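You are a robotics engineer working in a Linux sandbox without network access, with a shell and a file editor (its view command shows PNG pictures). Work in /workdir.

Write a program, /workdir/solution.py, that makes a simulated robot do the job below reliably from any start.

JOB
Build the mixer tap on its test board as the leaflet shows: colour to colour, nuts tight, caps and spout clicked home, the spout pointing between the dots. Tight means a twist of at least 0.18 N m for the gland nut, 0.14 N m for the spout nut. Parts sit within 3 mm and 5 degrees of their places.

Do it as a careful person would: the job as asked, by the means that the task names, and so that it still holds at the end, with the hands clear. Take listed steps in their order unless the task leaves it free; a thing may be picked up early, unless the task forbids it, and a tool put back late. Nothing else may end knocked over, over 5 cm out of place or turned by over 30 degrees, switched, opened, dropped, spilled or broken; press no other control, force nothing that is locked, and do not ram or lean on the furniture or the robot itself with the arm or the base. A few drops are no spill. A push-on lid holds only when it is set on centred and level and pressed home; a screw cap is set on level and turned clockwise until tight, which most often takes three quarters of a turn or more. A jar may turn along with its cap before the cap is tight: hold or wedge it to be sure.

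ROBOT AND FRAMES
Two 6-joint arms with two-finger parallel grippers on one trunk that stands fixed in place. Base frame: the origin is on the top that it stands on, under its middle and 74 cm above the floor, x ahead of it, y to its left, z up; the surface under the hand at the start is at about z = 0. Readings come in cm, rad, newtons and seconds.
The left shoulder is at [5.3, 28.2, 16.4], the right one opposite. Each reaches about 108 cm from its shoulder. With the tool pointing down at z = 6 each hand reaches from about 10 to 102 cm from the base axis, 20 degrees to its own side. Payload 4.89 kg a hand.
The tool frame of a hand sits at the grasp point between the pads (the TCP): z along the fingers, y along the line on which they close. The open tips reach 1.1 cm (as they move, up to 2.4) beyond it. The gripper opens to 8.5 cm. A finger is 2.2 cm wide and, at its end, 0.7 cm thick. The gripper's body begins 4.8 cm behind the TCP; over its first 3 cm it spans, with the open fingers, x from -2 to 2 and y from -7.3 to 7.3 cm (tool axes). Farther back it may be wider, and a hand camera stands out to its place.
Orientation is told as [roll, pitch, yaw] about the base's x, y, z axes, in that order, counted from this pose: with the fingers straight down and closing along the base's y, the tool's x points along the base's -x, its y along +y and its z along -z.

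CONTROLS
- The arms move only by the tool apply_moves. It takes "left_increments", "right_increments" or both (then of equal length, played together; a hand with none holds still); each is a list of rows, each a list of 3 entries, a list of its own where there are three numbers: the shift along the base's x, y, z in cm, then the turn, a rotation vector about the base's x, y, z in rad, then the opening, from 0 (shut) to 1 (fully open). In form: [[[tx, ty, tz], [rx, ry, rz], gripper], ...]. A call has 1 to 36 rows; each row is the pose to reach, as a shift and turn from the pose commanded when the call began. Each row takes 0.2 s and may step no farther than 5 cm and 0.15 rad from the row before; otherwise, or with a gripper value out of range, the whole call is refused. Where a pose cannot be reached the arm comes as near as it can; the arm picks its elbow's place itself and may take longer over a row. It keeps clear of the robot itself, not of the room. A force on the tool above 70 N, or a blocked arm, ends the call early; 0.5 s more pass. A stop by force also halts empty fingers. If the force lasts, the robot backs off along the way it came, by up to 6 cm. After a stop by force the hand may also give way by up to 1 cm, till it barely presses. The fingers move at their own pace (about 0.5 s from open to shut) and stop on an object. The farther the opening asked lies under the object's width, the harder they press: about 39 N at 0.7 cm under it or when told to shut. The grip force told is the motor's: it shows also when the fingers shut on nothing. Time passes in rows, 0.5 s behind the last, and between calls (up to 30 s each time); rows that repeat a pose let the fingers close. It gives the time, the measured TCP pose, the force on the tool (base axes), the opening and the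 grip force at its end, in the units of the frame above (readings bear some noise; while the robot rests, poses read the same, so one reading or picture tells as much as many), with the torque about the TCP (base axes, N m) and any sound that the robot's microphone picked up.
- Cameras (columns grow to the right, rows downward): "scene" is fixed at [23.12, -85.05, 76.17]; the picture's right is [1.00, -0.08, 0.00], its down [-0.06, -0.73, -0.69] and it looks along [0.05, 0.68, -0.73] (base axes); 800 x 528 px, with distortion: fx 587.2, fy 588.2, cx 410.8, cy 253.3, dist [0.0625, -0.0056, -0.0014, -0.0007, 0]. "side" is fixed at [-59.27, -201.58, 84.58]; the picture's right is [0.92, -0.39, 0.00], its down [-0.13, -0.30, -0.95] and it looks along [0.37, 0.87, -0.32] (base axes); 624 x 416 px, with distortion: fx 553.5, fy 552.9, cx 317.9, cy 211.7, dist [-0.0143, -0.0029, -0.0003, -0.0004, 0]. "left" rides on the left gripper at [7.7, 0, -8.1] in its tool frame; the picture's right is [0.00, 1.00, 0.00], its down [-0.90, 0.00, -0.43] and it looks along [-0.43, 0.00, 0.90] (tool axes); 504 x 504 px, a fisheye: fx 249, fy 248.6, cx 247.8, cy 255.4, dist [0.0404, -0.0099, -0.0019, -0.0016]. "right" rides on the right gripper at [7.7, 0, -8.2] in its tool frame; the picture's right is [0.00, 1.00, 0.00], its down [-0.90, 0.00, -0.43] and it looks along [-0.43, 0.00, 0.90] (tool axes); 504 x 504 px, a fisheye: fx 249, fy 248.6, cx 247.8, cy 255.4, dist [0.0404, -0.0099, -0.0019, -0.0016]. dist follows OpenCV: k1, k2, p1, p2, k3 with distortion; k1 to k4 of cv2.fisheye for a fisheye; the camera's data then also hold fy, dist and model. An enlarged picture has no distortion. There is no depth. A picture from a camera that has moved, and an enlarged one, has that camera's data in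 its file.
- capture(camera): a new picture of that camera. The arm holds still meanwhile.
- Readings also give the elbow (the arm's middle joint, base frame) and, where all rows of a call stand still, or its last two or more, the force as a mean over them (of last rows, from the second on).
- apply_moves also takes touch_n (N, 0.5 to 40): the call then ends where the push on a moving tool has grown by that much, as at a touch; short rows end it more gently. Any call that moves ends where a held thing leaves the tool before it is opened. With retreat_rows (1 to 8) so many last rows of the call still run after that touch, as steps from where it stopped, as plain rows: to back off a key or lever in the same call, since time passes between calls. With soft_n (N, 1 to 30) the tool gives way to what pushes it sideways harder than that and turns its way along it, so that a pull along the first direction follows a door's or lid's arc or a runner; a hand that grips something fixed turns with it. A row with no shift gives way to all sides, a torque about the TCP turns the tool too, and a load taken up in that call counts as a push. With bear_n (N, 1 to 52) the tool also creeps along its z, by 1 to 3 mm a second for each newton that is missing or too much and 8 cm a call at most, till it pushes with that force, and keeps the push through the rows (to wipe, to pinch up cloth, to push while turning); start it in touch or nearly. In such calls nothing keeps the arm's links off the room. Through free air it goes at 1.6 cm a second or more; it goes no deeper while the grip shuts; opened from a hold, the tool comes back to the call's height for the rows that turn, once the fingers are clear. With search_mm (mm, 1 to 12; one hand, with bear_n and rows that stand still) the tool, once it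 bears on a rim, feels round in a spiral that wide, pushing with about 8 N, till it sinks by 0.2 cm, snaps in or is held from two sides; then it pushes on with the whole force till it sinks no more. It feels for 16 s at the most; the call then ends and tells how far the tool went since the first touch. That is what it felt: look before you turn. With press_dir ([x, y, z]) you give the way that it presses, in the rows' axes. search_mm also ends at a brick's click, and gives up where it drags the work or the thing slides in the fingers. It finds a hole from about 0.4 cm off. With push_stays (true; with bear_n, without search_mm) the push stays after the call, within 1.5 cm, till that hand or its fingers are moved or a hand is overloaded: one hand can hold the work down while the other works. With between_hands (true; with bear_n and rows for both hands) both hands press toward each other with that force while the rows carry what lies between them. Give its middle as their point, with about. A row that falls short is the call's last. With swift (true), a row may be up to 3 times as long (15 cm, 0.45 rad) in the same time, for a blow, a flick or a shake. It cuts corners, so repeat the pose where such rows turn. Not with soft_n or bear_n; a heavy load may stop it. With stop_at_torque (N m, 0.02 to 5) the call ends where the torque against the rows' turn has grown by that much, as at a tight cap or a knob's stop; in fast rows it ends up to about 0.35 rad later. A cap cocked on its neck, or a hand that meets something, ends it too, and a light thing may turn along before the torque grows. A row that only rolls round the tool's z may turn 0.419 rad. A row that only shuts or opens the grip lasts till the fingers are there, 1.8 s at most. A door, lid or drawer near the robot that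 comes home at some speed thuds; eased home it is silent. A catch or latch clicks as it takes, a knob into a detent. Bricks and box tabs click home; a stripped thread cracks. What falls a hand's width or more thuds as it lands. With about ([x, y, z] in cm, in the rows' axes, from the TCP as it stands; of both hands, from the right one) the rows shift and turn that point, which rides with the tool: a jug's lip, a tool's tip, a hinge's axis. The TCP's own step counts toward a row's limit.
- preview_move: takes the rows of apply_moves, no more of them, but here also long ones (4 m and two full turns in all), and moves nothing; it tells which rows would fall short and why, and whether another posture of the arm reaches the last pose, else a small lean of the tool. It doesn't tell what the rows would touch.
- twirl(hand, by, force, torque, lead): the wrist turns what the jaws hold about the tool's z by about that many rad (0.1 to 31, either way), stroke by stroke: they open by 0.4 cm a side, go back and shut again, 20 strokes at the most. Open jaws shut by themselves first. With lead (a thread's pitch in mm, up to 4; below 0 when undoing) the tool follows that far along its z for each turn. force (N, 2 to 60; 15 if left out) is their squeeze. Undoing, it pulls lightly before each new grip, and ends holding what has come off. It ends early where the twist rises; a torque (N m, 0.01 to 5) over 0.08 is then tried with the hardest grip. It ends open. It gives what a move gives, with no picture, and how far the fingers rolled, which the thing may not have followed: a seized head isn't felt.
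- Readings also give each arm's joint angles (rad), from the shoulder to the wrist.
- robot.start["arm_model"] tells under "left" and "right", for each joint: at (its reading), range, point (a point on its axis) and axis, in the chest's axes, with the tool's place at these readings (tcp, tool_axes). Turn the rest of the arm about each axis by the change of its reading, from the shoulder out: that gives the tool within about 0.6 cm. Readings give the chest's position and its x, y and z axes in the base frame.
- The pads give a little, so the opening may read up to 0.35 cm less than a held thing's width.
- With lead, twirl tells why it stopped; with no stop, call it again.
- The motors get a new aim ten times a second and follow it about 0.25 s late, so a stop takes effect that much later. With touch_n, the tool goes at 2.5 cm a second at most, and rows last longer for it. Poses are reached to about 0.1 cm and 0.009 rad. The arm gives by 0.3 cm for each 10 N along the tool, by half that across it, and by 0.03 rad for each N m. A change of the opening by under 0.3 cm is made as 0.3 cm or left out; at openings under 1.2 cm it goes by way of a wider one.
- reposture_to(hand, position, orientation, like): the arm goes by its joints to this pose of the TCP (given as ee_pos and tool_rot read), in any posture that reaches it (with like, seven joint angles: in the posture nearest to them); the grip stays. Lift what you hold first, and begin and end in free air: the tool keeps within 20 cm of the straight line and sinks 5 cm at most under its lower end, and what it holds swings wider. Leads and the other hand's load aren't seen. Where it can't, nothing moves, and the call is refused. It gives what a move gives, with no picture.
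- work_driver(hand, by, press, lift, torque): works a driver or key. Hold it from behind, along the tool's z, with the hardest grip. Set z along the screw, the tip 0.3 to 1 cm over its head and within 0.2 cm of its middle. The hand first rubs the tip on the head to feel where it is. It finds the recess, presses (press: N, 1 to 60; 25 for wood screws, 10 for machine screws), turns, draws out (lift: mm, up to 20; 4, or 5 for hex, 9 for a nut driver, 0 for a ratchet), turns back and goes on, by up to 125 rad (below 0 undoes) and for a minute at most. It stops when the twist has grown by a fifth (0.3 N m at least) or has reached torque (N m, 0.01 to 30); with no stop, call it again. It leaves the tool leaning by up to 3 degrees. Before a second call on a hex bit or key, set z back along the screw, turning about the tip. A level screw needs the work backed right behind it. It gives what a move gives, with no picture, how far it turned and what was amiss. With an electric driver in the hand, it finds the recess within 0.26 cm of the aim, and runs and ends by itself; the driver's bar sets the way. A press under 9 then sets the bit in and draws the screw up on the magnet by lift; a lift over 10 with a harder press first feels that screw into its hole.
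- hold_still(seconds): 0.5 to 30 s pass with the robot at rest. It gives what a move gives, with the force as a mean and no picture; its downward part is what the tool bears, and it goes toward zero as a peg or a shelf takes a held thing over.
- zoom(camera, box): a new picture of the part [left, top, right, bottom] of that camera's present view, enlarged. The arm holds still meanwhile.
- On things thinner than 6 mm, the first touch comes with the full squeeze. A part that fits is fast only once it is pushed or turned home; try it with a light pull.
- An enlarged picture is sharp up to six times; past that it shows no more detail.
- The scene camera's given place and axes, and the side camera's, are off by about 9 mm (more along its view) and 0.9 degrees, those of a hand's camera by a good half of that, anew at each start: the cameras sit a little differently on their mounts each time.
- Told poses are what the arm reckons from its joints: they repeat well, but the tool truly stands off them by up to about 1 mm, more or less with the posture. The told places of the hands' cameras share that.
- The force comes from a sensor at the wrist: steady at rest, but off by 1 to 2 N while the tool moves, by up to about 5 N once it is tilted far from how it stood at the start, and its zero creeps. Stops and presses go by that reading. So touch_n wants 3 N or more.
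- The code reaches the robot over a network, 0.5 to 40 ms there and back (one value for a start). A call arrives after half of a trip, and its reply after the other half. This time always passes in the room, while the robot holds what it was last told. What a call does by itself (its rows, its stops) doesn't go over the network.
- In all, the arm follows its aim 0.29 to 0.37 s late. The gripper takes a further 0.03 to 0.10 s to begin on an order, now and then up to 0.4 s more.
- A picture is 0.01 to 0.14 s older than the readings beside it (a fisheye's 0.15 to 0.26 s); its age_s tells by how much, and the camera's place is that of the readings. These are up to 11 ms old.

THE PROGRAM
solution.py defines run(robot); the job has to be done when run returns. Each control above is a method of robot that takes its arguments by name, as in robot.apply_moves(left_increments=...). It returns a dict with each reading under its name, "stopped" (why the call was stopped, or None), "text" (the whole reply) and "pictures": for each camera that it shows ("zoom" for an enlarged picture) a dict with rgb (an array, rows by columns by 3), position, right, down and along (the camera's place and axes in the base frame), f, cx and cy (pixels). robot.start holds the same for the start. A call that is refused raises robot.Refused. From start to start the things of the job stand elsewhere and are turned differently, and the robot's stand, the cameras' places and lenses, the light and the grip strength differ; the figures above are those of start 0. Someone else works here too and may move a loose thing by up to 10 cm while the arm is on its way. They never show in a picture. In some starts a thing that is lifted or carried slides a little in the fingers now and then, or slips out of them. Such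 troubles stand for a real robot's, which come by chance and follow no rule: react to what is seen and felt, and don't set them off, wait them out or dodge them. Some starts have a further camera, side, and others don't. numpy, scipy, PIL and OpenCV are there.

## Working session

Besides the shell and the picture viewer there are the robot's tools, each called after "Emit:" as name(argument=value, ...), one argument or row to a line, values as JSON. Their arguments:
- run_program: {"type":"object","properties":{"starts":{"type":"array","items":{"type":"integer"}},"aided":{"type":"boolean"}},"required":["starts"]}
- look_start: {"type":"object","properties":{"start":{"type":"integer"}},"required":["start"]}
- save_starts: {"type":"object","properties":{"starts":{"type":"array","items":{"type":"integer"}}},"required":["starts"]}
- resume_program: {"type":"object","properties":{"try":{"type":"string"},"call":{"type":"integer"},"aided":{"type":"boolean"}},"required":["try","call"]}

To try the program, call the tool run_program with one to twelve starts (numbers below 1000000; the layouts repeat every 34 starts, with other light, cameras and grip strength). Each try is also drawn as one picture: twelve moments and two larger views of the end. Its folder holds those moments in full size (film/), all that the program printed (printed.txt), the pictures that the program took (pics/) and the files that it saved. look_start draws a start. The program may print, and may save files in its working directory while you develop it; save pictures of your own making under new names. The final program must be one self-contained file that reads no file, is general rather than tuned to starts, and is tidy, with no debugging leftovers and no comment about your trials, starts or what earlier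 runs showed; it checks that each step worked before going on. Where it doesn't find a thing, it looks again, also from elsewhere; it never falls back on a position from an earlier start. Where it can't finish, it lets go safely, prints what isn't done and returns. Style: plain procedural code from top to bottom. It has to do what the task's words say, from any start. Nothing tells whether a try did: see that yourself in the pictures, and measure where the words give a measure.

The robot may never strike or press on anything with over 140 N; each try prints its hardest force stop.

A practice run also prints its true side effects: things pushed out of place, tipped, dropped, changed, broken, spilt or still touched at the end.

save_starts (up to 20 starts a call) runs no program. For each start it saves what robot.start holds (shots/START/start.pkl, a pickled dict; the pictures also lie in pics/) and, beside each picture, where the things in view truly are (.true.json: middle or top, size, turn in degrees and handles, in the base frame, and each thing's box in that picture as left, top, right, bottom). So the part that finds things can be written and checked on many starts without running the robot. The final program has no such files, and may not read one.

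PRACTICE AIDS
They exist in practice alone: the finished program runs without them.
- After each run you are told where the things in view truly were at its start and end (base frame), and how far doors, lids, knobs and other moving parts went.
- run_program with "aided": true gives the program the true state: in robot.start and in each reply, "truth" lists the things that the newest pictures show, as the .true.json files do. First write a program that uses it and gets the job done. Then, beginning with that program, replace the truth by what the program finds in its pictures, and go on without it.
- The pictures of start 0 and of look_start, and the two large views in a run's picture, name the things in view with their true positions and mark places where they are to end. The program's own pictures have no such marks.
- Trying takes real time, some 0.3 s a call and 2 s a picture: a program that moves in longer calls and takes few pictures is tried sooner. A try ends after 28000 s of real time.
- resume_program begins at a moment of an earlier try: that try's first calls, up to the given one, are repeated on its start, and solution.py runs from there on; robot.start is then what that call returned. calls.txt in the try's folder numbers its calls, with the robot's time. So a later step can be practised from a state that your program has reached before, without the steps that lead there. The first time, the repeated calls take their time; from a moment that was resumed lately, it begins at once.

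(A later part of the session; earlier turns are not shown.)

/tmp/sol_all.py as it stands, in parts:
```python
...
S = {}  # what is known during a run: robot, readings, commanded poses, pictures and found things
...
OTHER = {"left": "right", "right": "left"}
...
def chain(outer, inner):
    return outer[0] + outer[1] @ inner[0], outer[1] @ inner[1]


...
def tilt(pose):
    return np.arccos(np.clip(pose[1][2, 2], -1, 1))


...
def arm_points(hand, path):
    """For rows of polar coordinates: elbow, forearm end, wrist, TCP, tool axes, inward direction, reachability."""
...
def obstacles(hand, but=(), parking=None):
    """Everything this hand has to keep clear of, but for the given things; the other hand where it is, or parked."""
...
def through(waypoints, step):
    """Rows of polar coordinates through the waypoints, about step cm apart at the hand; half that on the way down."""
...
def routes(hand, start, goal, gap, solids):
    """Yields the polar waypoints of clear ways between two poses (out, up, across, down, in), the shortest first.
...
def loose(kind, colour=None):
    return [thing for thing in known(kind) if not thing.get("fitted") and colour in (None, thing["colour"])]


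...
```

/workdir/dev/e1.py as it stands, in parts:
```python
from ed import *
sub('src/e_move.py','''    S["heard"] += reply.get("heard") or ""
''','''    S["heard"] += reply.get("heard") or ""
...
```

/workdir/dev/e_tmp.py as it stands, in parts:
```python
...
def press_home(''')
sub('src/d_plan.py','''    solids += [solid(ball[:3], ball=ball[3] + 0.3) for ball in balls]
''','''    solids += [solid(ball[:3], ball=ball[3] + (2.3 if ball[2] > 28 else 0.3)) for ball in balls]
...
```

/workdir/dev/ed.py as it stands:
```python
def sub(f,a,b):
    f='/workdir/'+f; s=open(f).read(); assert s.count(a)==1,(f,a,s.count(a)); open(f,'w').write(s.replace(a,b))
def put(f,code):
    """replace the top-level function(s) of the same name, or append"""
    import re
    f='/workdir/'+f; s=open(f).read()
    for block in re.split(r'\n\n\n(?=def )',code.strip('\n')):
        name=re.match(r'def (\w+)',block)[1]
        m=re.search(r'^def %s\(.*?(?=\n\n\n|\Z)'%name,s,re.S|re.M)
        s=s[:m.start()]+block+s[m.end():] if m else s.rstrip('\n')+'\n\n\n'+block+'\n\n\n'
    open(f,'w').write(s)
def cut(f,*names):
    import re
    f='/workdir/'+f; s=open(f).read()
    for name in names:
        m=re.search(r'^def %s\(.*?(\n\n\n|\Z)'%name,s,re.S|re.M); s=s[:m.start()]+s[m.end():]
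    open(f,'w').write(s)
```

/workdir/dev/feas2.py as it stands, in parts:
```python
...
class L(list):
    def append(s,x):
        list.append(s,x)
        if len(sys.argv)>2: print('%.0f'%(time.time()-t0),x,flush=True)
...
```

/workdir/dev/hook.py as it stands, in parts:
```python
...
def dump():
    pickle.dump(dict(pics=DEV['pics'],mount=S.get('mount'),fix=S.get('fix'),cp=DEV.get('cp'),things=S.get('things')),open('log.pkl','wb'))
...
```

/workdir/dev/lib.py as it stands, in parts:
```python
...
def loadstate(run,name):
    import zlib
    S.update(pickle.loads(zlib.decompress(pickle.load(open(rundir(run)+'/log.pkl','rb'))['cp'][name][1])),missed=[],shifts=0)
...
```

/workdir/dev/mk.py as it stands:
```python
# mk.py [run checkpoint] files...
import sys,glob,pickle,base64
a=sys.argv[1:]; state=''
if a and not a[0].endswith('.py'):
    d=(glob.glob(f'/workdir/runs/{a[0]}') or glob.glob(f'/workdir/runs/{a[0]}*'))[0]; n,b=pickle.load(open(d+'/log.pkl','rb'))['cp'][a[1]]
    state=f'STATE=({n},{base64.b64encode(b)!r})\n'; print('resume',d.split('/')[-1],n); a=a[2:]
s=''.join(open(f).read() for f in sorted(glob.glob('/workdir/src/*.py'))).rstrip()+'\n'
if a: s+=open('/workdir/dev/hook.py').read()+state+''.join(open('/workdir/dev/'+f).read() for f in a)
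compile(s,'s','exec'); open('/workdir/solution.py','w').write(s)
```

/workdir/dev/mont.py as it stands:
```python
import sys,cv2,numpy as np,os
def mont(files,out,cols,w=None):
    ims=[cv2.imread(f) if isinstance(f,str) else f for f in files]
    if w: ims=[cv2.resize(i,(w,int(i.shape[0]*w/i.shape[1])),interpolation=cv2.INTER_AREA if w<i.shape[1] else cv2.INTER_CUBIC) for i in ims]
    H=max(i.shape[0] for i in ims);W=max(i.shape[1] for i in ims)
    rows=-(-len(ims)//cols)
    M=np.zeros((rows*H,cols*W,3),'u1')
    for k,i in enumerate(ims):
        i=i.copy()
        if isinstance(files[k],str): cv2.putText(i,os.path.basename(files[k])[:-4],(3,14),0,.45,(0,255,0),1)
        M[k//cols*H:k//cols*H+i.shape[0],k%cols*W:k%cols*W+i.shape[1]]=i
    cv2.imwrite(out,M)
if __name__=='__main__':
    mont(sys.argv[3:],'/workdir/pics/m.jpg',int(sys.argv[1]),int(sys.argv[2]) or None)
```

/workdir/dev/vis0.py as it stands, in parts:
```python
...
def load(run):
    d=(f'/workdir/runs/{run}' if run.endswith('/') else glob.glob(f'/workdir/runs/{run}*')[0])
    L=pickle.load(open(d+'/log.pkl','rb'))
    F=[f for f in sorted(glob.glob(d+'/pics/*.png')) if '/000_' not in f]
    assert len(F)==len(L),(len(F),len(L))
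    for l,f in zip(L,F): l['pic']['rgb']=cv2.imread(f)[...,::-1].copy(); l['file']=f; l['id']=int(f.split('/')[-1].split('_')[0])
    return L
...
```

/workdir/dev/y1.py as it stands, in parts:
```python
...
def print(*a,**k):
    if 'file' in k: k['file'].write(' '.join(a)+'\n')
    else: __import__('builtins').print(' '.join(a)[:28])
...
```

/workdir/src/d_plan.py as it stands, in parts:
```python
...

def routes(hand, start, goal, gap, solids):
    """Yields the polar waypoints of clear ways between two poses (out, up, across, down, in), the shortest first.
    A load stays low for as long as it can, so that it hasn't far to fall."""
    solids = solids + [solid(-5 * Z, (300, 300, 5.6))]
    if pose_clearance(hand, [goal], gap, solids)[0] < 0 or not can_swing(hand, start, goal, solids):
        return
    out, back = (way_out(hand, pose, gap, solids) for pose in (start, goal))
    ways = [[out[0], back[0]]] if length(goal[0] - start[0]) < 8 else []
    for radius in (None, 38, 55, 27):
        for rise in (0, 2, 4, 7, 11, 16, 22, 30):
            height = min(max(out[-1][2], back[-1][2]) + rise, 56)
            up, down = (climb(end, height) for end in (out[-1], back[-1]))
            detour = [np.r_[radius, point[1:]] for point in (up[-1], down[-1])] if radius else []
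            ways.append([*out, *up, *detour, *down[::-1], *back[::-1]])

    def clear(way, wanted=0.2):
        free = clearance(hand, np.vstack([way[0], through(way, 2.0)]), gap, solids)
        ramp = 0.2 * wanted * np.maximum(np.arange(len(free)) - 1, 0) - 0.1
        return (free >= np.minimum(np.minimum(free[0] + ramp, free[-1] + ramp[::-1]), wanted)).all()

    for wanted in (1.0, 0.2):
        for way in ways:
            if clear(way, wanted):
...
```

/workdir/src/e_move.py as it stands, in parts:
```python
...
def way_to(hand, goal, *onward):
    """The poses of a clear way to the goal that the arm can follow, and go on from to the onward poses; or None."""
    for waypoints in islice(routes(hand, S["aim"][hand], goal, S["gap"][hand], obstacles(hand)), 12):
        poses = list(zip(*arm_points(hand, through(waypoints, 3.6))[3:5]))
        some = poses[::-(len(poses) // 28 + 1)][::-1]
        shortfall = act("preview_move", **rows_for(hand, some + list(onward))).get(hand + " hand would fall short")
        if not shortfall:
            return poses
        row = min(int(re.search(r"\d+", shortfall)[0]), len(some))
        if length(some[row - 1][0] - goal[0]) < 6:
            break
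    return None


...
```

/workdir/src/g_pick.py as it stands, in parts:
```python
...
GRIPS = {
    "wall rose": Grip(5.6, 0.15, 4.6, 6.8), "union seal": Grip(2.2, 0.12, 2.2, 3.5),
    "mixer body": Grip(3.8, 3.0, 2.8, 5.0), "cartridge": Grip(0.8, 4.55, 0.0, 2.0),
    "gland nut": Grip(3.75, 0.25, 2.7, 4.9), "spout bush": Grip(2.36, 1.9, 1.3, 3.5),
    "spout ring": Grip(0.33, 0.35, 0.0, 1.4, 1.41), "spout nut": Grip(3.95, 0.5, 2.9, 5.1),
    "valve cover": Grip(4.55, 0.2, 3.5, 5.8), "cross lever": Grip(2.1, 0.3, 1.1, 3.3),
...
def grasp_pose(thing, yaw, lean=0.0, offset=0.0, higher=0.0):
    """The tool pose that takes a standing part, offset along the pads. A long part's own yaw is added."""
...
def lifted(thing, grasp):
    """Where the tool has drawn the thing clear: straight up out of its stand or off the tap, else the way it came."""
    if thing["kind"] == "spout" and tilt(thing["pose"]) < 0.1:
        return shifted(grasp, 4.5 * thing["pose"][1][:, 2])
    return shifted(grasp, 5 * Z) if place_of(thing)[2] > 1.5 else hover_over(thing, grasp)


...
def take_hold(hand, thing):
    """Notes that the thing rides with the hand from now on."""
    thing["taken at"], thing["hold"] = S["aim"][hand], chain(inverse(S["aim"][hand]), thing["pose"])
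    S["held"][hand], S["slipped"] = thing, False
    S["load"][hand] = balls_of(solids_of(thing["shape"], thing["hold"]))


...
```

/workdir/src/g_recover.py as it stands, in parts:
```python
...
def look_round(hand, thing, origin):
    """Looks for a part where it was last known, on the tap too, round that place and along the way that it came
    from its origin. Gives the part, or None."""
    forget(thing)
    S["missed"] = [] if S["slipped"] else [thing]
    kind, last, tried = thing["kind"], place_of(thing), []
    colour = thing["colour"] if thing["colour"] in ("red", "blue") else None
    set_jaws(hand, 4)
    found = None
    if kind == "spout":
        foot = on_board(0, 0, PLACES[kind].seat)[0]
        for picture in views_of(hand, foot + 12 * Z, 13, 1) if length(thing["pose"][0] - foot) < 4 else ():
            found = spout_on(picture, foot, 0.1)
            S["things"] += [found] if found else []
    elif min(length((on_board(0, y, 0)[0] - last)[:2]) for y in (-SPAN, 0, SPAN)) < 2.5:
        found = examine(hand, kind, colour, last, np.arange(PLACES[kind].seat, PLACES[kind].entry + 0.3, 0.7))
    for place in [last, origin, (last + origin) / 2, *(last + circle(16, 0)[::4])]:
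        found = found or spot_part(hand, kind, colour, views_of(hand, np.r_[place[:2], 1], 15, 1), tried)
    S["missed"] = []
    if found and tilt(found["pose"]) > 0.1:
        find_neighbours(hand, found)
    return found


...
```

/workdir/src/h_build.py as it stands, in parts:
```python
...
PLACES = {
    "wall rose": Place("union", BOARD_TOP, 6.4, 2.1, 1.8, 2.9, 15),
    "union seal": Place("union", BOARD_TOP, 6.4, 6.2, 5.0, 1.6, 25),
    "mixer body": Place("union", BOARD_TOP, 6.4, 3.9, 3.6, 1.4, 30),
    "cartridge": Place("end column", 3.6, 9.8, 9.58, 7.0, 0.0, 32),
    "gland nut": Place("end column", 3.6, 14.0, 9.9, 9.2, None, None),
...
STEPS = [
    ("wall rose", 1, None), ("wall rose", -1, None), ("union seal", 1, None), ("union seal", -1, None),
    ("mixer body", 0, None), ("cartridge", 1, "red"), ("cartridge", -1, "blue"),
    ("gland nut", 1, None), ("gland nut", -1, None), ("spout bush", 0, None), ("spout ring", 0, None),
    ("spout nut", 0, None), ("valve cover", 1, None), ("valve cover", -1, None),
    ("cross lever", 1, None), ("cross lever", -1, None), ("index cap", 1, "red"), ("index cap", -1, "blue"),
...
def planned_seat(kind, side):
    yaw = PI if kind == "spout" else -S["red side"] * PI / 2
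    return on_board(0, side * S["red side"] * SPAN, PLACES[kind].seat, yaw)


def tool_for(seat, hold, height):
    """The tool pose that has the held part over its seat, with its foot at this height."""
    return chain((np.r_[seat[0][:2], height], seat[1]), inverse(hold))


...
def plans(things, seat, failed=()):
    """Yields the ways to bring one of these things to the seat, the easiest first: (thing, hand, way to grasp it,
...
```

View /workdir/pics/m.jpg

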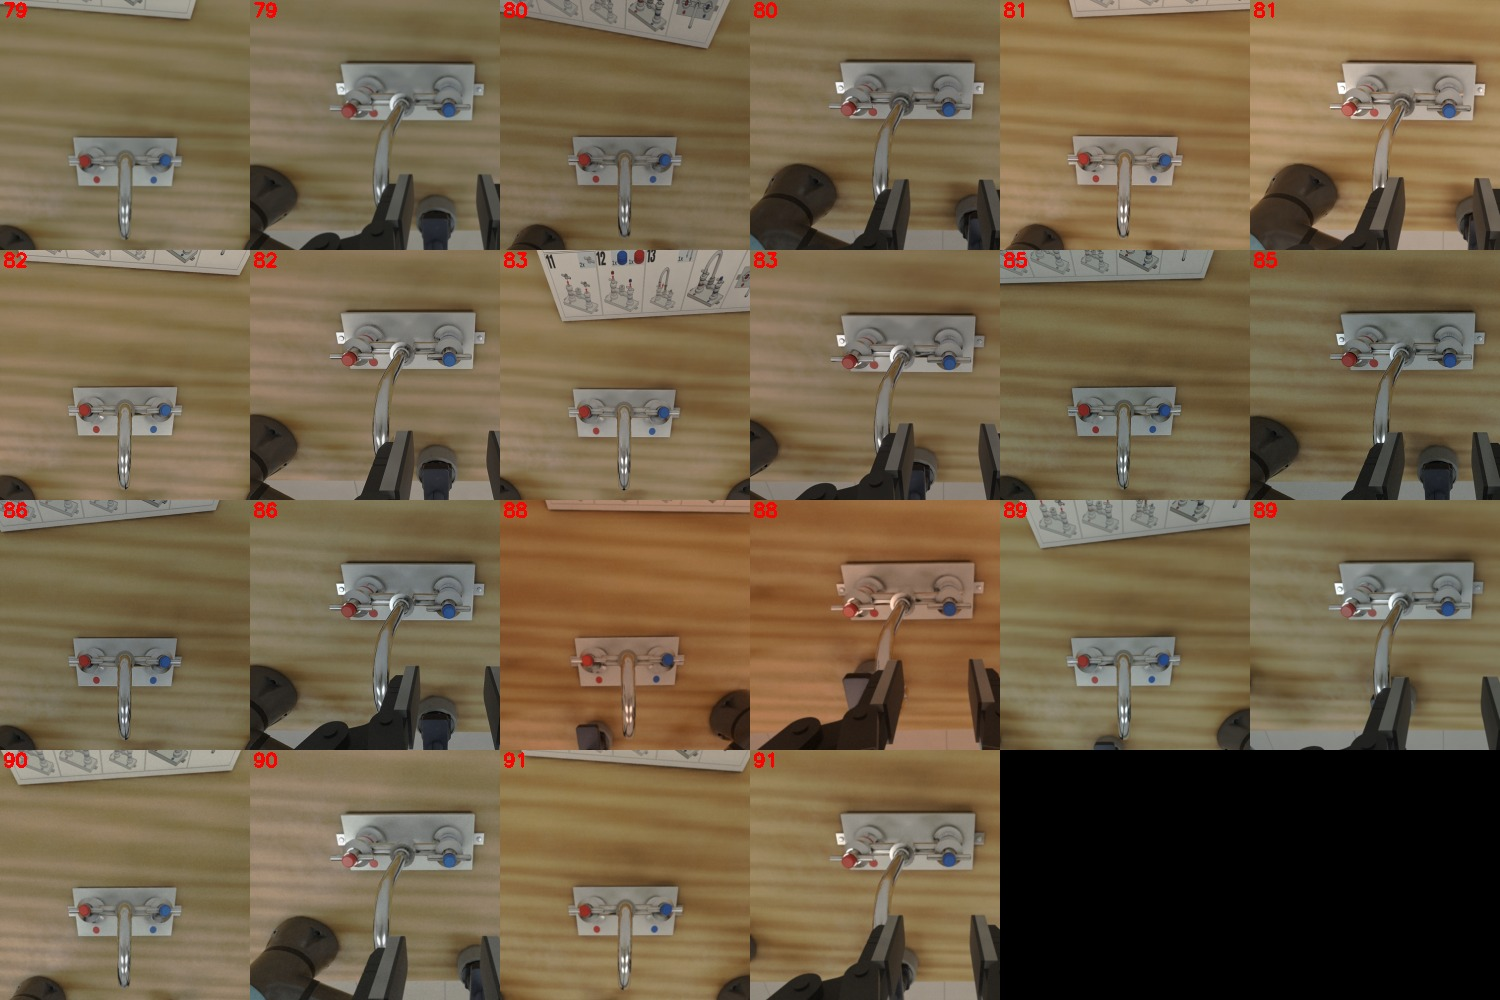

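```bash
cd /workdir/dev; nproc; cat > t_low.py <<'E'
from lib import *
from multiprocessing import Pool
def case(a):
    run,step=a
    try: loadstate(run,str(step))
    except Exception as e: return None
    kind,side,colour=STEPS[step]; seat=planned_seat(kind,side)
    p=next(plans([t for t in loose(kind,colour) if tilt(t['pose'])<.1],seat),None)
    if not p: return None
    thing,hand,way,spin,parking=p
    S['aim'][OTHER[hand]]=parking
    g=grasp_pose(thing,*way); S['aim'][hand]=g; take_hold(hand,thing); S['gap'][hand]=GRIPS[kind].width
    S['aim'][hand]=lifted(thing,g)
    goal=tool_for(chain(seat,spin),thing['hold'],PLACES[kind].entry+1.5)
    return dict(run=run,step=step,hand=hand,goal=goal,S=pickle.dumps({k:v for k,v in S.items() if k!='pictures'}))
if __name__=='__main__':
    runs=[os.path.basename(d) for d in sorted(glob.glob('/workdir/runs/06[14]_*'))] if (os:=__import__('os')) else 0
    jobs=[(r,s) for r in runs for s in range(19)]+[('068_start84',4)]
    with Pool(os.cpu_count()) as P: out=[c for c in P.map(case,jobs,4) if c]
    pickle.dump(out,open('/tmp/carry.pkl','wb')); print(len(out))
E
export OMP_NUM_THREADS=1 OPENBLAS_NUM_THREADS=1; time timeout 570 python t_low.py 2>&1 | tail -5
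```

```text
2
445
real	5m41.290s
user	11m14.087s
sys	0m1.002s
```

```bash
cd /workdir/dev; cat > t_low2.py <<'E'
from lib import *
from multiprocessing import Pool
def case(c):
    S.update(pickle.loads(c['S'])); h=c['hand']; t=time.process_time()
    way=next(routes(h,S['aim'][h],c['goal'],S['gap'][h],obstacles(h)),None); t=time.process_time()-t
    if way is None: return c['run'],c['step'],None
    P=list(zip(*arm_points(h,through(way,3.6))[3:5])); F=np.array([chain(p,S['held'][h]['hold'])[0] for p in P])
    return c['run'],c['step'],(F[:,2].max()-F[-1,2],F[:,2].mean(),F[:10,2].mean(),len(F),t,abs(F[:,1]).max(),F[:,0].min(),F[:,0].max())
if __name__=='__main__':
    C=pickle.load(open('/tmp/carry.pkl','rb'))
    with Pool(2) as P: R=P.map(case,C,8)
    print('none',[(r,s) for r,s,x in R if x is None]); R=[r for r in R if r[2]]
    A=np.array([r[2] for r in R]); print('over,meanz,first10,rows,cpu,ymax,xmin,xmax'); print(A.mean(0)); print(np.percentile(A,[2,50,90,98,100],axis=0))
    print('over>3:',(A[:,0]>3).sum(),'>8:',(A[:,0]>8).sum()); print([(r[4:],s,round(x[0])) for r,s,x in R if x[0]>8][:40]); print(R[-1])
E
export OMP_NUM_THREADS=1 OPENBLAS_NUM_THREADS=1; time python t_low2.py
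```

```text
none []
over,meanz,first10,rows,cpu,ymax,xmin,xmax
[ 0.607  9.725  8.037 20.258  0.059 25.635 25.417 36.847]
[[ 0.     5.717  3.68   9.     0.023  5.009  6.336 21.488]
 [ 0.     9.359  7.6   19.     0.041 24.072 29.41  36.234]
 [ 2.    13.567 11.573 31.     0.084 44.658 31.503 46.76 ]
 [ 7.    18.593 17.653 42.12   0.178 57.727 31.547 54.253]
 [16.    21.308 19.095 55.     1.336 74.947 31.554 61.198]]
over>3: 36 >8: 6
[('start132', 4, 13), ('start61', 4, 16), ('start87', 18, 11), ('start121', 18, 11), ('start166', 4, 13), ('start84', 4, 16)]
('068_start84', 4, (np.float64(16.000000000000007), np.float64(21.175531914893607), np.float64(19.095), 47, 0.18154800100000124, np.float64(50.94018023904599), np.float64(31.49649503984144), np.float64(45.37427275601925)))
real	0m14.106s
user	0m26.816s
sys	0m0.516s
```

```bash
cd /workdir/dev; cp ../src/d_plan.py /tmp/d_plan.bak; python - <<'E'
from ed import *
sub('src/d_plan.py','''    for radius in (None, 38, 55, 27):
        for rise in (0, 2, 4, 7, 11, 16, 22, 30):
''','''    bands = [(0, 2, 4), (7, 11), (16, 22, 30)] if S["held"][hand] else [(0, 2, 4, 7, 11, 16, 22, 30)]
    for rises, radius in product(bands, (None, 38, 55, 27)):
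        for rise in rises:
''')
E
sed -i 's/; print(R\[-1\])/; print([(r[4:],s,np.round(x[5:]).tolist()) for r,s,x in R if x[5]>56 or x[6]<4]); print(np.round(R[-1][2]))/' t_low2.py
export OMP_NUM_THREADS=1 OPENBLAS_NUM_THREADS=1; python t_low2.py
```

```text
none []
over,meanz,first10,rows,cpu,ymax,xmin,xmax
[ 0.479  9.604  7.874 20.351  0.056 25.886 25.339 37.014]
[[ 0.     5.717  3.68   9.     0.022  5.009  6.047 21.488]
 [ 0.     9.336  7.6   19.     0.039 24.072 29.268 36.234]
 [ 2.    13.426 11.387 31.     0.076 44.658 31.503 47.768]
 [ 4.    15.141 13.707 45.12   0.143 60.052 31.547 57.12 ]
 [13.    20.236 18.587 63.     1.557 86.238 31.554 61.234]]
over>3: 30 >8: 5
[('start132', 4, 13), ('start61', 4, 11), ('start87', 18, 11), ('start121', 18, 11), ('start166', 4, 13)]
[('start132', 2, [70.0, 17.0, 39.0]), ('start132', 4, [21.0, 2.0, 23.0]), ('start132', 10, [27.0, 3.0, 23.0]), ('start60', 14, [58.0, 22.0, 38.0]), ('start61', 4, [86.0, 29.0, 61.0]), ('start61', 18, [60.0, 31.0, 42.0]), ('start63', 13, [80.0, 26.0, 53.0]), ('start66', 13, [74.0, 31.0, 61.0]), ('start75', 9, [57.0, 31.0, 44.0]), ('start87', 14, [17.0, -5.0, 22.0]), ('start121', 14, [17.0, -5.0, 21.0]), ('start166', 2, [70.0, 16.0, 39.0]), ('start166', 4, [21.0, 2.0, 23.0]), ('start69', 4, [56.0, 23.0, 32.0]), ('start69', 12, [57.0, 26.0, 44.0]), ('start69', 13, [75.0, 26.0, 48.0]), ('start69', 18, [65.0, 26.0, 38.0]), ('start70', 13, [62.0, 17.0, 44.0]), ('start71', 18, [59.0, 31.0, 42.0]), ('start72', 18, [59.0, 31.0, 42.0]), ('start77', 1, [59.0, 12.0, 34.0]), ('start84', 4, [68.0, 31.0, 61.0])]
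[ 0.  8.  6. 45.  0. 68. 31. 61.]
```

```bash
cd /workdir/dev; cp /tmp/d_plan.bak ../src/d_plan.py; python - <<'E'
from ed import *
sub('src/d_plan.py','''def routes(hand, start, goal, gap, solids):
    """Yields the polar waypoints of clear ways between two poses (out, up, across, down, in), the shortest first.
    A load stays low for as long as it can, so that it hasn't far to fall."""
''','''def exposure(hand, way):
    """How ill a way suits a load: by its height, its length and how far it swings out sideways past the shoulders."""
    tcp = arm_points(hand, np.vstack([way[0], through(way, 4.0)]))[3]
    wide = abs(tcp[:, 1])
    return tcp[:, 2].max() + 0.4 * len(tcp) + 2 * max(wide.max() - max(wide[0], wide[-1], 50), 0)


def routes(hand, start, goal, gap, solids):
    """Yields the polar waypoints of clear ways between two poses (out, up, across, down, in), the shortest first.
    A load stays low and over the table for as long as it can, so that it hasn't far to fall."""
''')
sub('src/d_plan.py','''            detour = [np.r_[radius, point[1:]] for point in (up[-1], down[-1])] if radius else []
            ways.append([*out, *up, *detour, *down[::-1], *back[::-1]])
''','''            for cut in (0, 0.15, 0.3) if radius and S["held"][hand] else (0,):
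                corners = [up[-1] + share * (down[-1] - up[-1]) for share in (cut, 1 - cut) if radius]
                ways.append([*out, *up, *(np.r_[radius, point[1:]] for point in corners), *down[::-1], *back[::-1]])
    if S["held"][hand]:
        ways.sort(key=lambda way: exposure(hand, way))
''')
E
export OMP_NUM_THREADS=1 OPENBLAS_NUM_THREADS=1; python t_low2.py
```

```text
none []
over,meanz,first10,rows,cpu,ymax,xmin,xmax
[ 0.267  9.588  7.845 20.07   0.091 25.659 24.722 36.736]
[[ 0.     5.774  4.085  9.     0.045  5.054  5.546 21.488]
 [ 0.     9.45   7.6   19.     0.061 24.072 26.754 35.913]
 [ 0.    12.86  10.744 31.     0.105 44.658 31.503 46.905]
 [ 4.    14.719 13.578 37.     0.189 57.727 31.547 55.069]
 [11.    20.236 18.587 52.     3.368 74.947 31.554 61.198]]
over>3: 12 >8: 5
[('start132', 4, 9), ('start61', 4, 11), ('start87', 18, 11), ('start121', 18, 11), ('start166', 4, 9)]
[('start132', 2, [70.0, 17.0, 33.0]), ('start132', 4, [21.0, 2.0, 23.0]), ('start132', 10, [27.0, 3.0, 23.0]), ('start60', 14, [58.0, 13.0, 26.0]), ('start61', 4, [59.0, 24.0, 34.0]), ('start61', 18, [60.0, 31.0, 42.0]), ('start66', 13, [56.0, 13.0, 36.0]), ('start75', 9, [57.0, 31.0, 44.0]), ('start87', 14, [16.0, -4.0, 22.0]), ('start121', 14, [16.0, -4.0, 21.0]), ('start166', 2, [70.0, 16.0, 33.0]), ('start166', 4, [21.0, 2.0, 23.0]), ('start69', 4, [56.0, 23.0, 32.0]), ('start69', 12, [57.0, 26.0, 44.0]), ('start69', 13, [75.0, 26.0, 48.0]), ('start69', 18, [65.0, 26.0, 44.0]), ('start71', 18, [59.0, 31.0, 42.0]), ('start72', 18, [59.0, 31.0, 42.0]), ('start77', 1, [59.0, 12.0, 34.0])]
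[ 0.  7.  6. 39.  0. 51. 31. 61.]
```

```bash
cd /workdir/dev; python - <<'E'
from ed import *
sub('src/d_plan.py','return tcp[:, 2].max() + 0.4 * len(tcp) + 2 *','return tcp[:, 2].max() + 0.4 * len(tcp) + len(way) + 2 *')
E
export OMP_NUM_THREADS=1 OPENBLAS_NUM_THREADS=1; python t_low2.py | cut -c1-300; cat ../runs/06[14]_*/log.txt | grep -c preview; grep -c preview ../runs/06[14]_*/log.txt | grep -v ':0' | cut -c9- | tr '\n' ' '; cat ../runs/06[14]_*/log.txt | grep preview | cut -d']' -f2 | sed 's/[0-9.]\+/N/g' | sort | uniq -c | sort -rn | head -5; sed -n 140,333p ../src/g_recover.py
```

```text
none []
over,meanz,first10,rows,cpu,ymax,xmin,xmax
[ 0.317  9.526  7.85  20.081  0.092 25.644 24.97  36.776]
[[ 0.     5.717  3.981  9.     0.045  5.009  6.336 21.488]
 [ 0.     9.259  7.6   19.     0.063 24.072 27.678 36.199]
 [ 0.    12.86  10.744 31.     0.104 44.658 31.503 46.778]
 [ 4.    14.846 13.618 37.     0.199 57.727 31.547 54.331]
 [11.    20.236 18.587 52.     3.165 74.947 31.554 61.198]]
over>3: 15 >8: 5
[('start132', 4, 9), ('start61', 4, 11), ('start87', 18, 11), ('start121', 18, 11), ('start166', 4, 9)]
[('start132', 2, [70.0, 17.0, 39.0]), ('start132', 4, [21.0, 2.0, 23.0]), ('start132', 10, [27.0, 3.0, 23.0]), ('start60', 14, [58.0, 13.0, 26.0]), ('start61', 4, [59.0, 24.0, 34.0]), ('start61', 18, [60.0, 31.0, 42.0]), ('start66', 13, [56.0, 13.0, 36.0]), ('start75', 9, [57.0, 31.0, 44.0]), ('star
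[ 0.  7.  6. 39.  0. 51. 31. 61.]
7
061_start132/log.txt:2 061_start60/log.txt:3 064_start166/log.txt:2       7    preview N row N: the arm would meet the robot's body; short by N cm and N r
    return found


def neighbours(thing):
    """The loose parts round the thing, those most in the way first."""
    near = [other for kind in GRIPS if kind != "spout" for other in loose(kind)
            if 0 < length(place_of(other) - place_of(thing)) < 14 + radius_of(kind)]
    return sorted(near, key=lambda other: length(place_of(other) - place_of(thing)) - height_of(other["shape"]))


def find_neighbours(hand, thing):
    """Measures the parts round a fallen one anew, as it may have pushed them."""
    for picture in views_of(hand, place_of(thing), 15, 1) if neighbours(thing) else ():
        for other in neighbours(thing):
            pose, fit = slide_match(other["shape"], other["pose"], picture, 3.5)
            if fit > 0.55:
                other["pose"] = pose


def search(kind, colour):
    """Looks all over the table for a part, with both hands' cameras. Tells whether it turned up."""
    tried = []
    for standpoints in (STANDPOINTS, MORE_STANDPOINTS):
        for hand in SIDE:
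            park(OTHER[hand])
            for standpoint in standpoints:
                if travel(hand, swung_to(hand, *standpoint)) and spot_part(hand, kind, colour, scan(hand), tried):
                    return True
    return False


def side_grasps(thing, angle, fall):
    """Grasps (merit, tool pose, the part's new axes) in which the part can be let go, tilted by only this angle,
    this high over the table."""
    kind, pose, grasps = thing["kind"], thing["pose"], []
    width, waist = WAISTS[kind]
    spins = [heading(-pose[1][2])] if tilt(pose) < 3 else np.arange(12) * PI / 6
    if kind in LONG:
        spins = [spin for spin in (PI / 2, -PI / 2) if spin * pose[1][2, 1] < 0.15]
    offset, depth = np.mgrid[-1:1.01:0.1, 0:1.3:0.05].reshape(2, -1, 1)
    bulk = np.array([ball - [0, 0, tip_reach(width), 0] for ball in gripper_balls(width + 1.2) if ball[3] > 1])
    for spin in spins:
        goal = resting(thing["shape"], turn(angle * Y) @ turn(-spin * Z), np.zeros(3))
        floors = [(pose, place_of(thing)[2]), (goal, -fall)]
        if kind == "mixer body":
            floors.append(((np.zeros(3), EYE), 5.25))  # the fingers stay over its cross tube
        for flip, lean in product((0, PI), np.arange(-PI, PI, PI / (72 if 0 < angle < PI / 2 else 24))):
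            axes = upright(spin + flip) @ turn(lean * Y)
            tips = waist * Z - offset * axes[:, 0] + depth * axes[:, 2]
            margin = np.minimum(1.1 - abs(offset), depth)[:, 0]
            for (origin, turned_to), floor in floors:
                up = turned_to[2] @ axes
                under = max(abs(up[:2]) @ [1.1, width / 2 + 1], (bulk[:, 3] - bulk[:, :3] @ up).max())
                margin[(origin[2] + tips @ turned_to[2] - under < floor + 0.12) | (up[2] > -0.12)] = -1
            if margin.max() >= 0:
                tcp = tips[margin.argmax()] - tip_reach(width) * axes[:, 2]
                grasps.append((margin.max(), chain(pose, (tcp, axes)), goal[1]))
    return grasps


def free_spots(thing):
    """The places on the table that both hands reach and that have most room round them."""
    spots = np.mgrid[10:50:2, -48:49:2, 0:1].reshape(3, -1).T.astype(float)
    reaches = cdist(spots[:, :2], [shoulder(hand)[:2] for hand in SIDE])
    spots = spots[(reaches.min(1) > 23) & (reaches.max(1) < 84)]
    solids = [one for one in obstacles("left", [thing]) if one[2] < 15]
    merits = gaps(np.c_[spots + 2 * Z, np.full(len(spots), 10)], solids) - 0.04 * length(spots - thing["pose"][0])
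    chosen = []
    for spot in spots[np.argsort(-merits)]:
        if chain(inverse(S["leaflet"]), (spot, EYE))[0][0] < 0 and all(length(spot - other) > 5 for other in chosen):
            chosen.append(spot)
    return chosen[:8]


def shifts_of(hand, thing, angle, fall, parking):
    """Yields the ways to bring the part to a free spot and to this tilt: (tool pose that takes it, tool pose that
    sets it down, open gap, shut gap)."""
    kind, solids, spots = thing["kind"], obstacles(hand, [thing], parking), free_spots(thing)
    grip, width, grasps = GRIPS[kind], WAISTS[kind][0], []
    if tilt(thing["pose"]) < 0.1:
        grasps += [(merit + 9, grasp_pose(thing, *way), EYE, grip.open, grip.shut)
                   for merit, way in grasp_options(hand, thing, parking)]
    if tilt(thing["pose"]) >= 0.1 or kind in LONG:
        grasps += [(*option, width + 1.2, width - 0.7 * (kind not in SOFT))
                   for option in side_grasps(thing, angle, fall)]
    chance = np.random.default_rng(S["shifts"])  # where shifting has to be repeated, other grasps get their turn
    grasps.sort(key=lambda option: 0.5 * (S["shifts"] > 2) * chance.random() - option[0])
    for _, grasp, axes, opening, shut in grasps:
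        if pose_clearance(hand, [grasp, hover_over(thing, grasp)], opening, solids).min() < 0.1:
            continue
        hold = chain(inverse(grasp), thing["pose"])
        load = balls_of(solids_of(thing["shape"], hold))
        goals = [chain(resting(thing["shape"], turn(k * PI / 6 * Z) @ axes, spot + fall * Z), inverse(hold))
                 for spot in spots for k in range(12)]
        loads = np.array([np.c_[load[:, :3] @ goal[1].T + goal[0], load[:, 3]] for goal in goals])
        room = np.min([pose_clearance(hand, goals, opening, solids), gaps(loads, solids).min(1),
                       pose_clearance(hand, [hover_over(thing, goal) for goal in goals], opening, solids)], 0)
        radius, *_, yaw = np.transpose([polar(hand, goal) for goal in goals])
        strain = 0.1 * abs(yaw) + 0.1 * np.maximum(radius - 80, 0)
        merits = np.minimum(room, 1.5) - 0.004 * np.arange(len(goals)) - strain
        for best in np.argsort(-merits)[:4]:
            if room[best] > 0.4 and has_route(hand, lifted(thing, grasp), shifted(goals[best], 2 * Z), shut, solids):
                yield grasp, goals[best], opening, shut
                break


def take_as_it_lies(hand, thing, grasp, shut):
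    """Takes the part in this grasp, after a last look at it, and lifts it. Tells whether it came to that."""
    if not travel(hand, hover_over(thing, grasp)):
        return False
    pose, fit = slide_match(thing["shape"], thing["pose"], look(hand, *focus_of(thing)), 0.3)
    grasp, thing["pose"] = shifted(grasp, pose[0] - thing["pose"][0]), pose
    if fit < 0.25 or not straight(hand, grasp, 0.4, touch_n=5):
        straight(hand, hover_over(thing, grasp))
        return False
    set_jaws(hand, shut)
    take_hold(hand, thing)
    return lift(hand, thing)


def carry_over(hand, thing, grasp, goal, shut):
    """Takes the part in this grasp and sets it down at the goal."""
    if not take_as_it_lies(hand, thing, grasp, shut):
        return
    if holding(hand) and travel(hand, shifted(goal, 2 * Z), goal):
        set_down(hand, goal)
        let_go(hand, thing)
    else:
        put_back(hand, thing)


def releases(thing):
    """The ways (tilt, height over the table) to let go of a part, the most upright first."""
    if thing["kind"] == "spout":
        return [(PI / 2, 0)]
    foot = thing["shape"][0]["profile"][1, 0]
    steady = np.arctan2(foot, 0.6 * height_of(thing["shape"]))  # from a lesser tilt it drops onto its foot
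    halfway = 0.87 * steady if thing["kind"] in ("wall rose", "valve cover") else PI / 2  # those don't stand on edge
    ways = [(0, 0), (0.5 * steady, 0), *product([halfway], (0, 0.6, 1.2, 2, 3)), (PI, 0)]
    return [(angle, fall) for angle, fall in ways if angle <= tilt(thing["pose"]) + 0.4 * (angle >= PI / 2)]


def move_aside(thing):
    """Moves a part to a free spot, turning it as near upright as one grasp allows. Tells whether there was a way."""
    origin = place_of(thing)
    for (angle, fall), hand in product(releases(thing), nearest_hands(origin)):
        for parking in parkings(OTHER[hand]):
            for grasp, goal, opening, shut in islice(shifts_of(hand, thing, angle, fall, parking), 4):
                set_jaws(hand, opening)
                if park(OTHER[hand], [parking]) and way_to(hand, hover_over(thing, grasp), grasp):
                    carry_over(hand, thing, grasp, goal, shut)
                    look_round(hand, thing, origin)
                    S["shifts"] += 1
                    return True
    return False


def pushes_of(hand, thing, parking):
    """Yields the ways to push the part toward more room with the shut fingers: the tool poses at start and end."""
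    floor, own = place_of(thing)[2], solids_of(thing["shape"], thing["pose"])
    solids = obstacles(hand, [thing], parking)

    def room(shift):
        return gaps(balls_of(own) + np.r_[shift, 3], [one for one in solids if one[2] > floor]).min()

    ways = [way for way in circle(4, 0) if room(way) - 0.6 > room(0 * way) < room(way / 3) + 0.1]
    for lean, way in product((0, 0.5, 0.9), sorted(ways, key=room, reverse=True)):
        for height, piece, yaw in product((0.3, BOARD_TOP + 0.15), own, np.arange(4) * PI / 2):
            axes = upright(heading(way) + yaw) @ turn(lean * Y)
            tcp = np.r_[piece[:2], floor + height + 1.1 * np.sin(lean)] - tip_reach(0) * axes[:, 2]
            line = [(tcp + share * way, axes) for share in np.arange(-3, 1.5, 0.125)]
            free = pose_clearance(hand, line[:26], 0, own)
            first = np.argmax(free < 0.4)
            if first and free[first:first + 4].min() < -0.15:
                line = line[first - 1:first + 9]
                if pose_clearance(hand, line + [shifted(pose, 6 * Z) for pose in line[::9]], 0, solids).min() > 0.1:
                    yield line[0], line[-1]


def nudge(thing):
    """Pushes a part away from what it lies against. Tells whether there was a way."""
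    for hand in nearest_hands(place_of(thing)):
        for parking in parkings(OTHER[hand]):
            for start, end in islice(pushes_of(hand, thing, parking), 6):
                set_jaws(hand, 0)
                if park(OTHER[hand], [parking]) and travel(hand, shifted(start, 6 * Z), start, end):
                    if straight(hand, start, 0.4, touch_n=5):
                        straight(hand, end, 0.3, touch_n=10)
                    rise(hand, 6, 1.0)
                    look_round(hand, thing, place_of(thing))
                    return True
    return False
```

```bash
cd /workdir/dev; python - <<'E'
from ed import *
sub('src/e_move.py','obstacles(hand)), 12):','obstacles(hand)), 20):')
sub('src/g_recover.py','''    S["missed"] = [] if S["slipped"] else [thing]
''','''    if S["slipped"]:
        print(f"The {thing['kind']} has slipped from the fingers; looking for it.")
    S["missed"], S["slipped"] = [] if S["slipped"] else [thing], False
''')
E
cd ..; grep -n 'slipped' src/*.py | cut -c1-140; python dev/mk.py; awk 'length>120' solution.py
```

```text
src/e_move.py:16:    S["slipped"] |= "left the tool" in (reply.get("stopped") or "")
src/f_survey.py:8:    S.update(robot=robot, reading=robot.start, heard="", slipped=False, shifts=0)
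src/g_pick.py:99:    return squeezed and finger_gap(hand) > 0.15 and not S["slipped"]
src/g_pick.py:105:    S["held"][hand], S["slipped"] = thing, False
src/g_recover.py:123:    if S["slipped"]:
src/g_recover.py:124:        print(f"The {thing['kind']} has slipped from the fingers; looking for it.")
src/g_recover.py:125:    S["missed"], S["slipped"] = [] if S["slipped"] else [thing], False
src/h_build.py:164:    S["slipped"] |= fit < 0.2 and S["reading"][hand + "_grip_force"] < 0.7
src/h_build.py:169:    S["slipped"] |= thing["kind"] == "union seal" and top > tip_reach(finger_gap(hand)) + 0.1
src/h_build.py:170:    return not S["slipped"]
src/h_build.py:185:        if height <= place.caught or S["slipped"]:
src/h_build.py:186:            return not S["slipped"]
```

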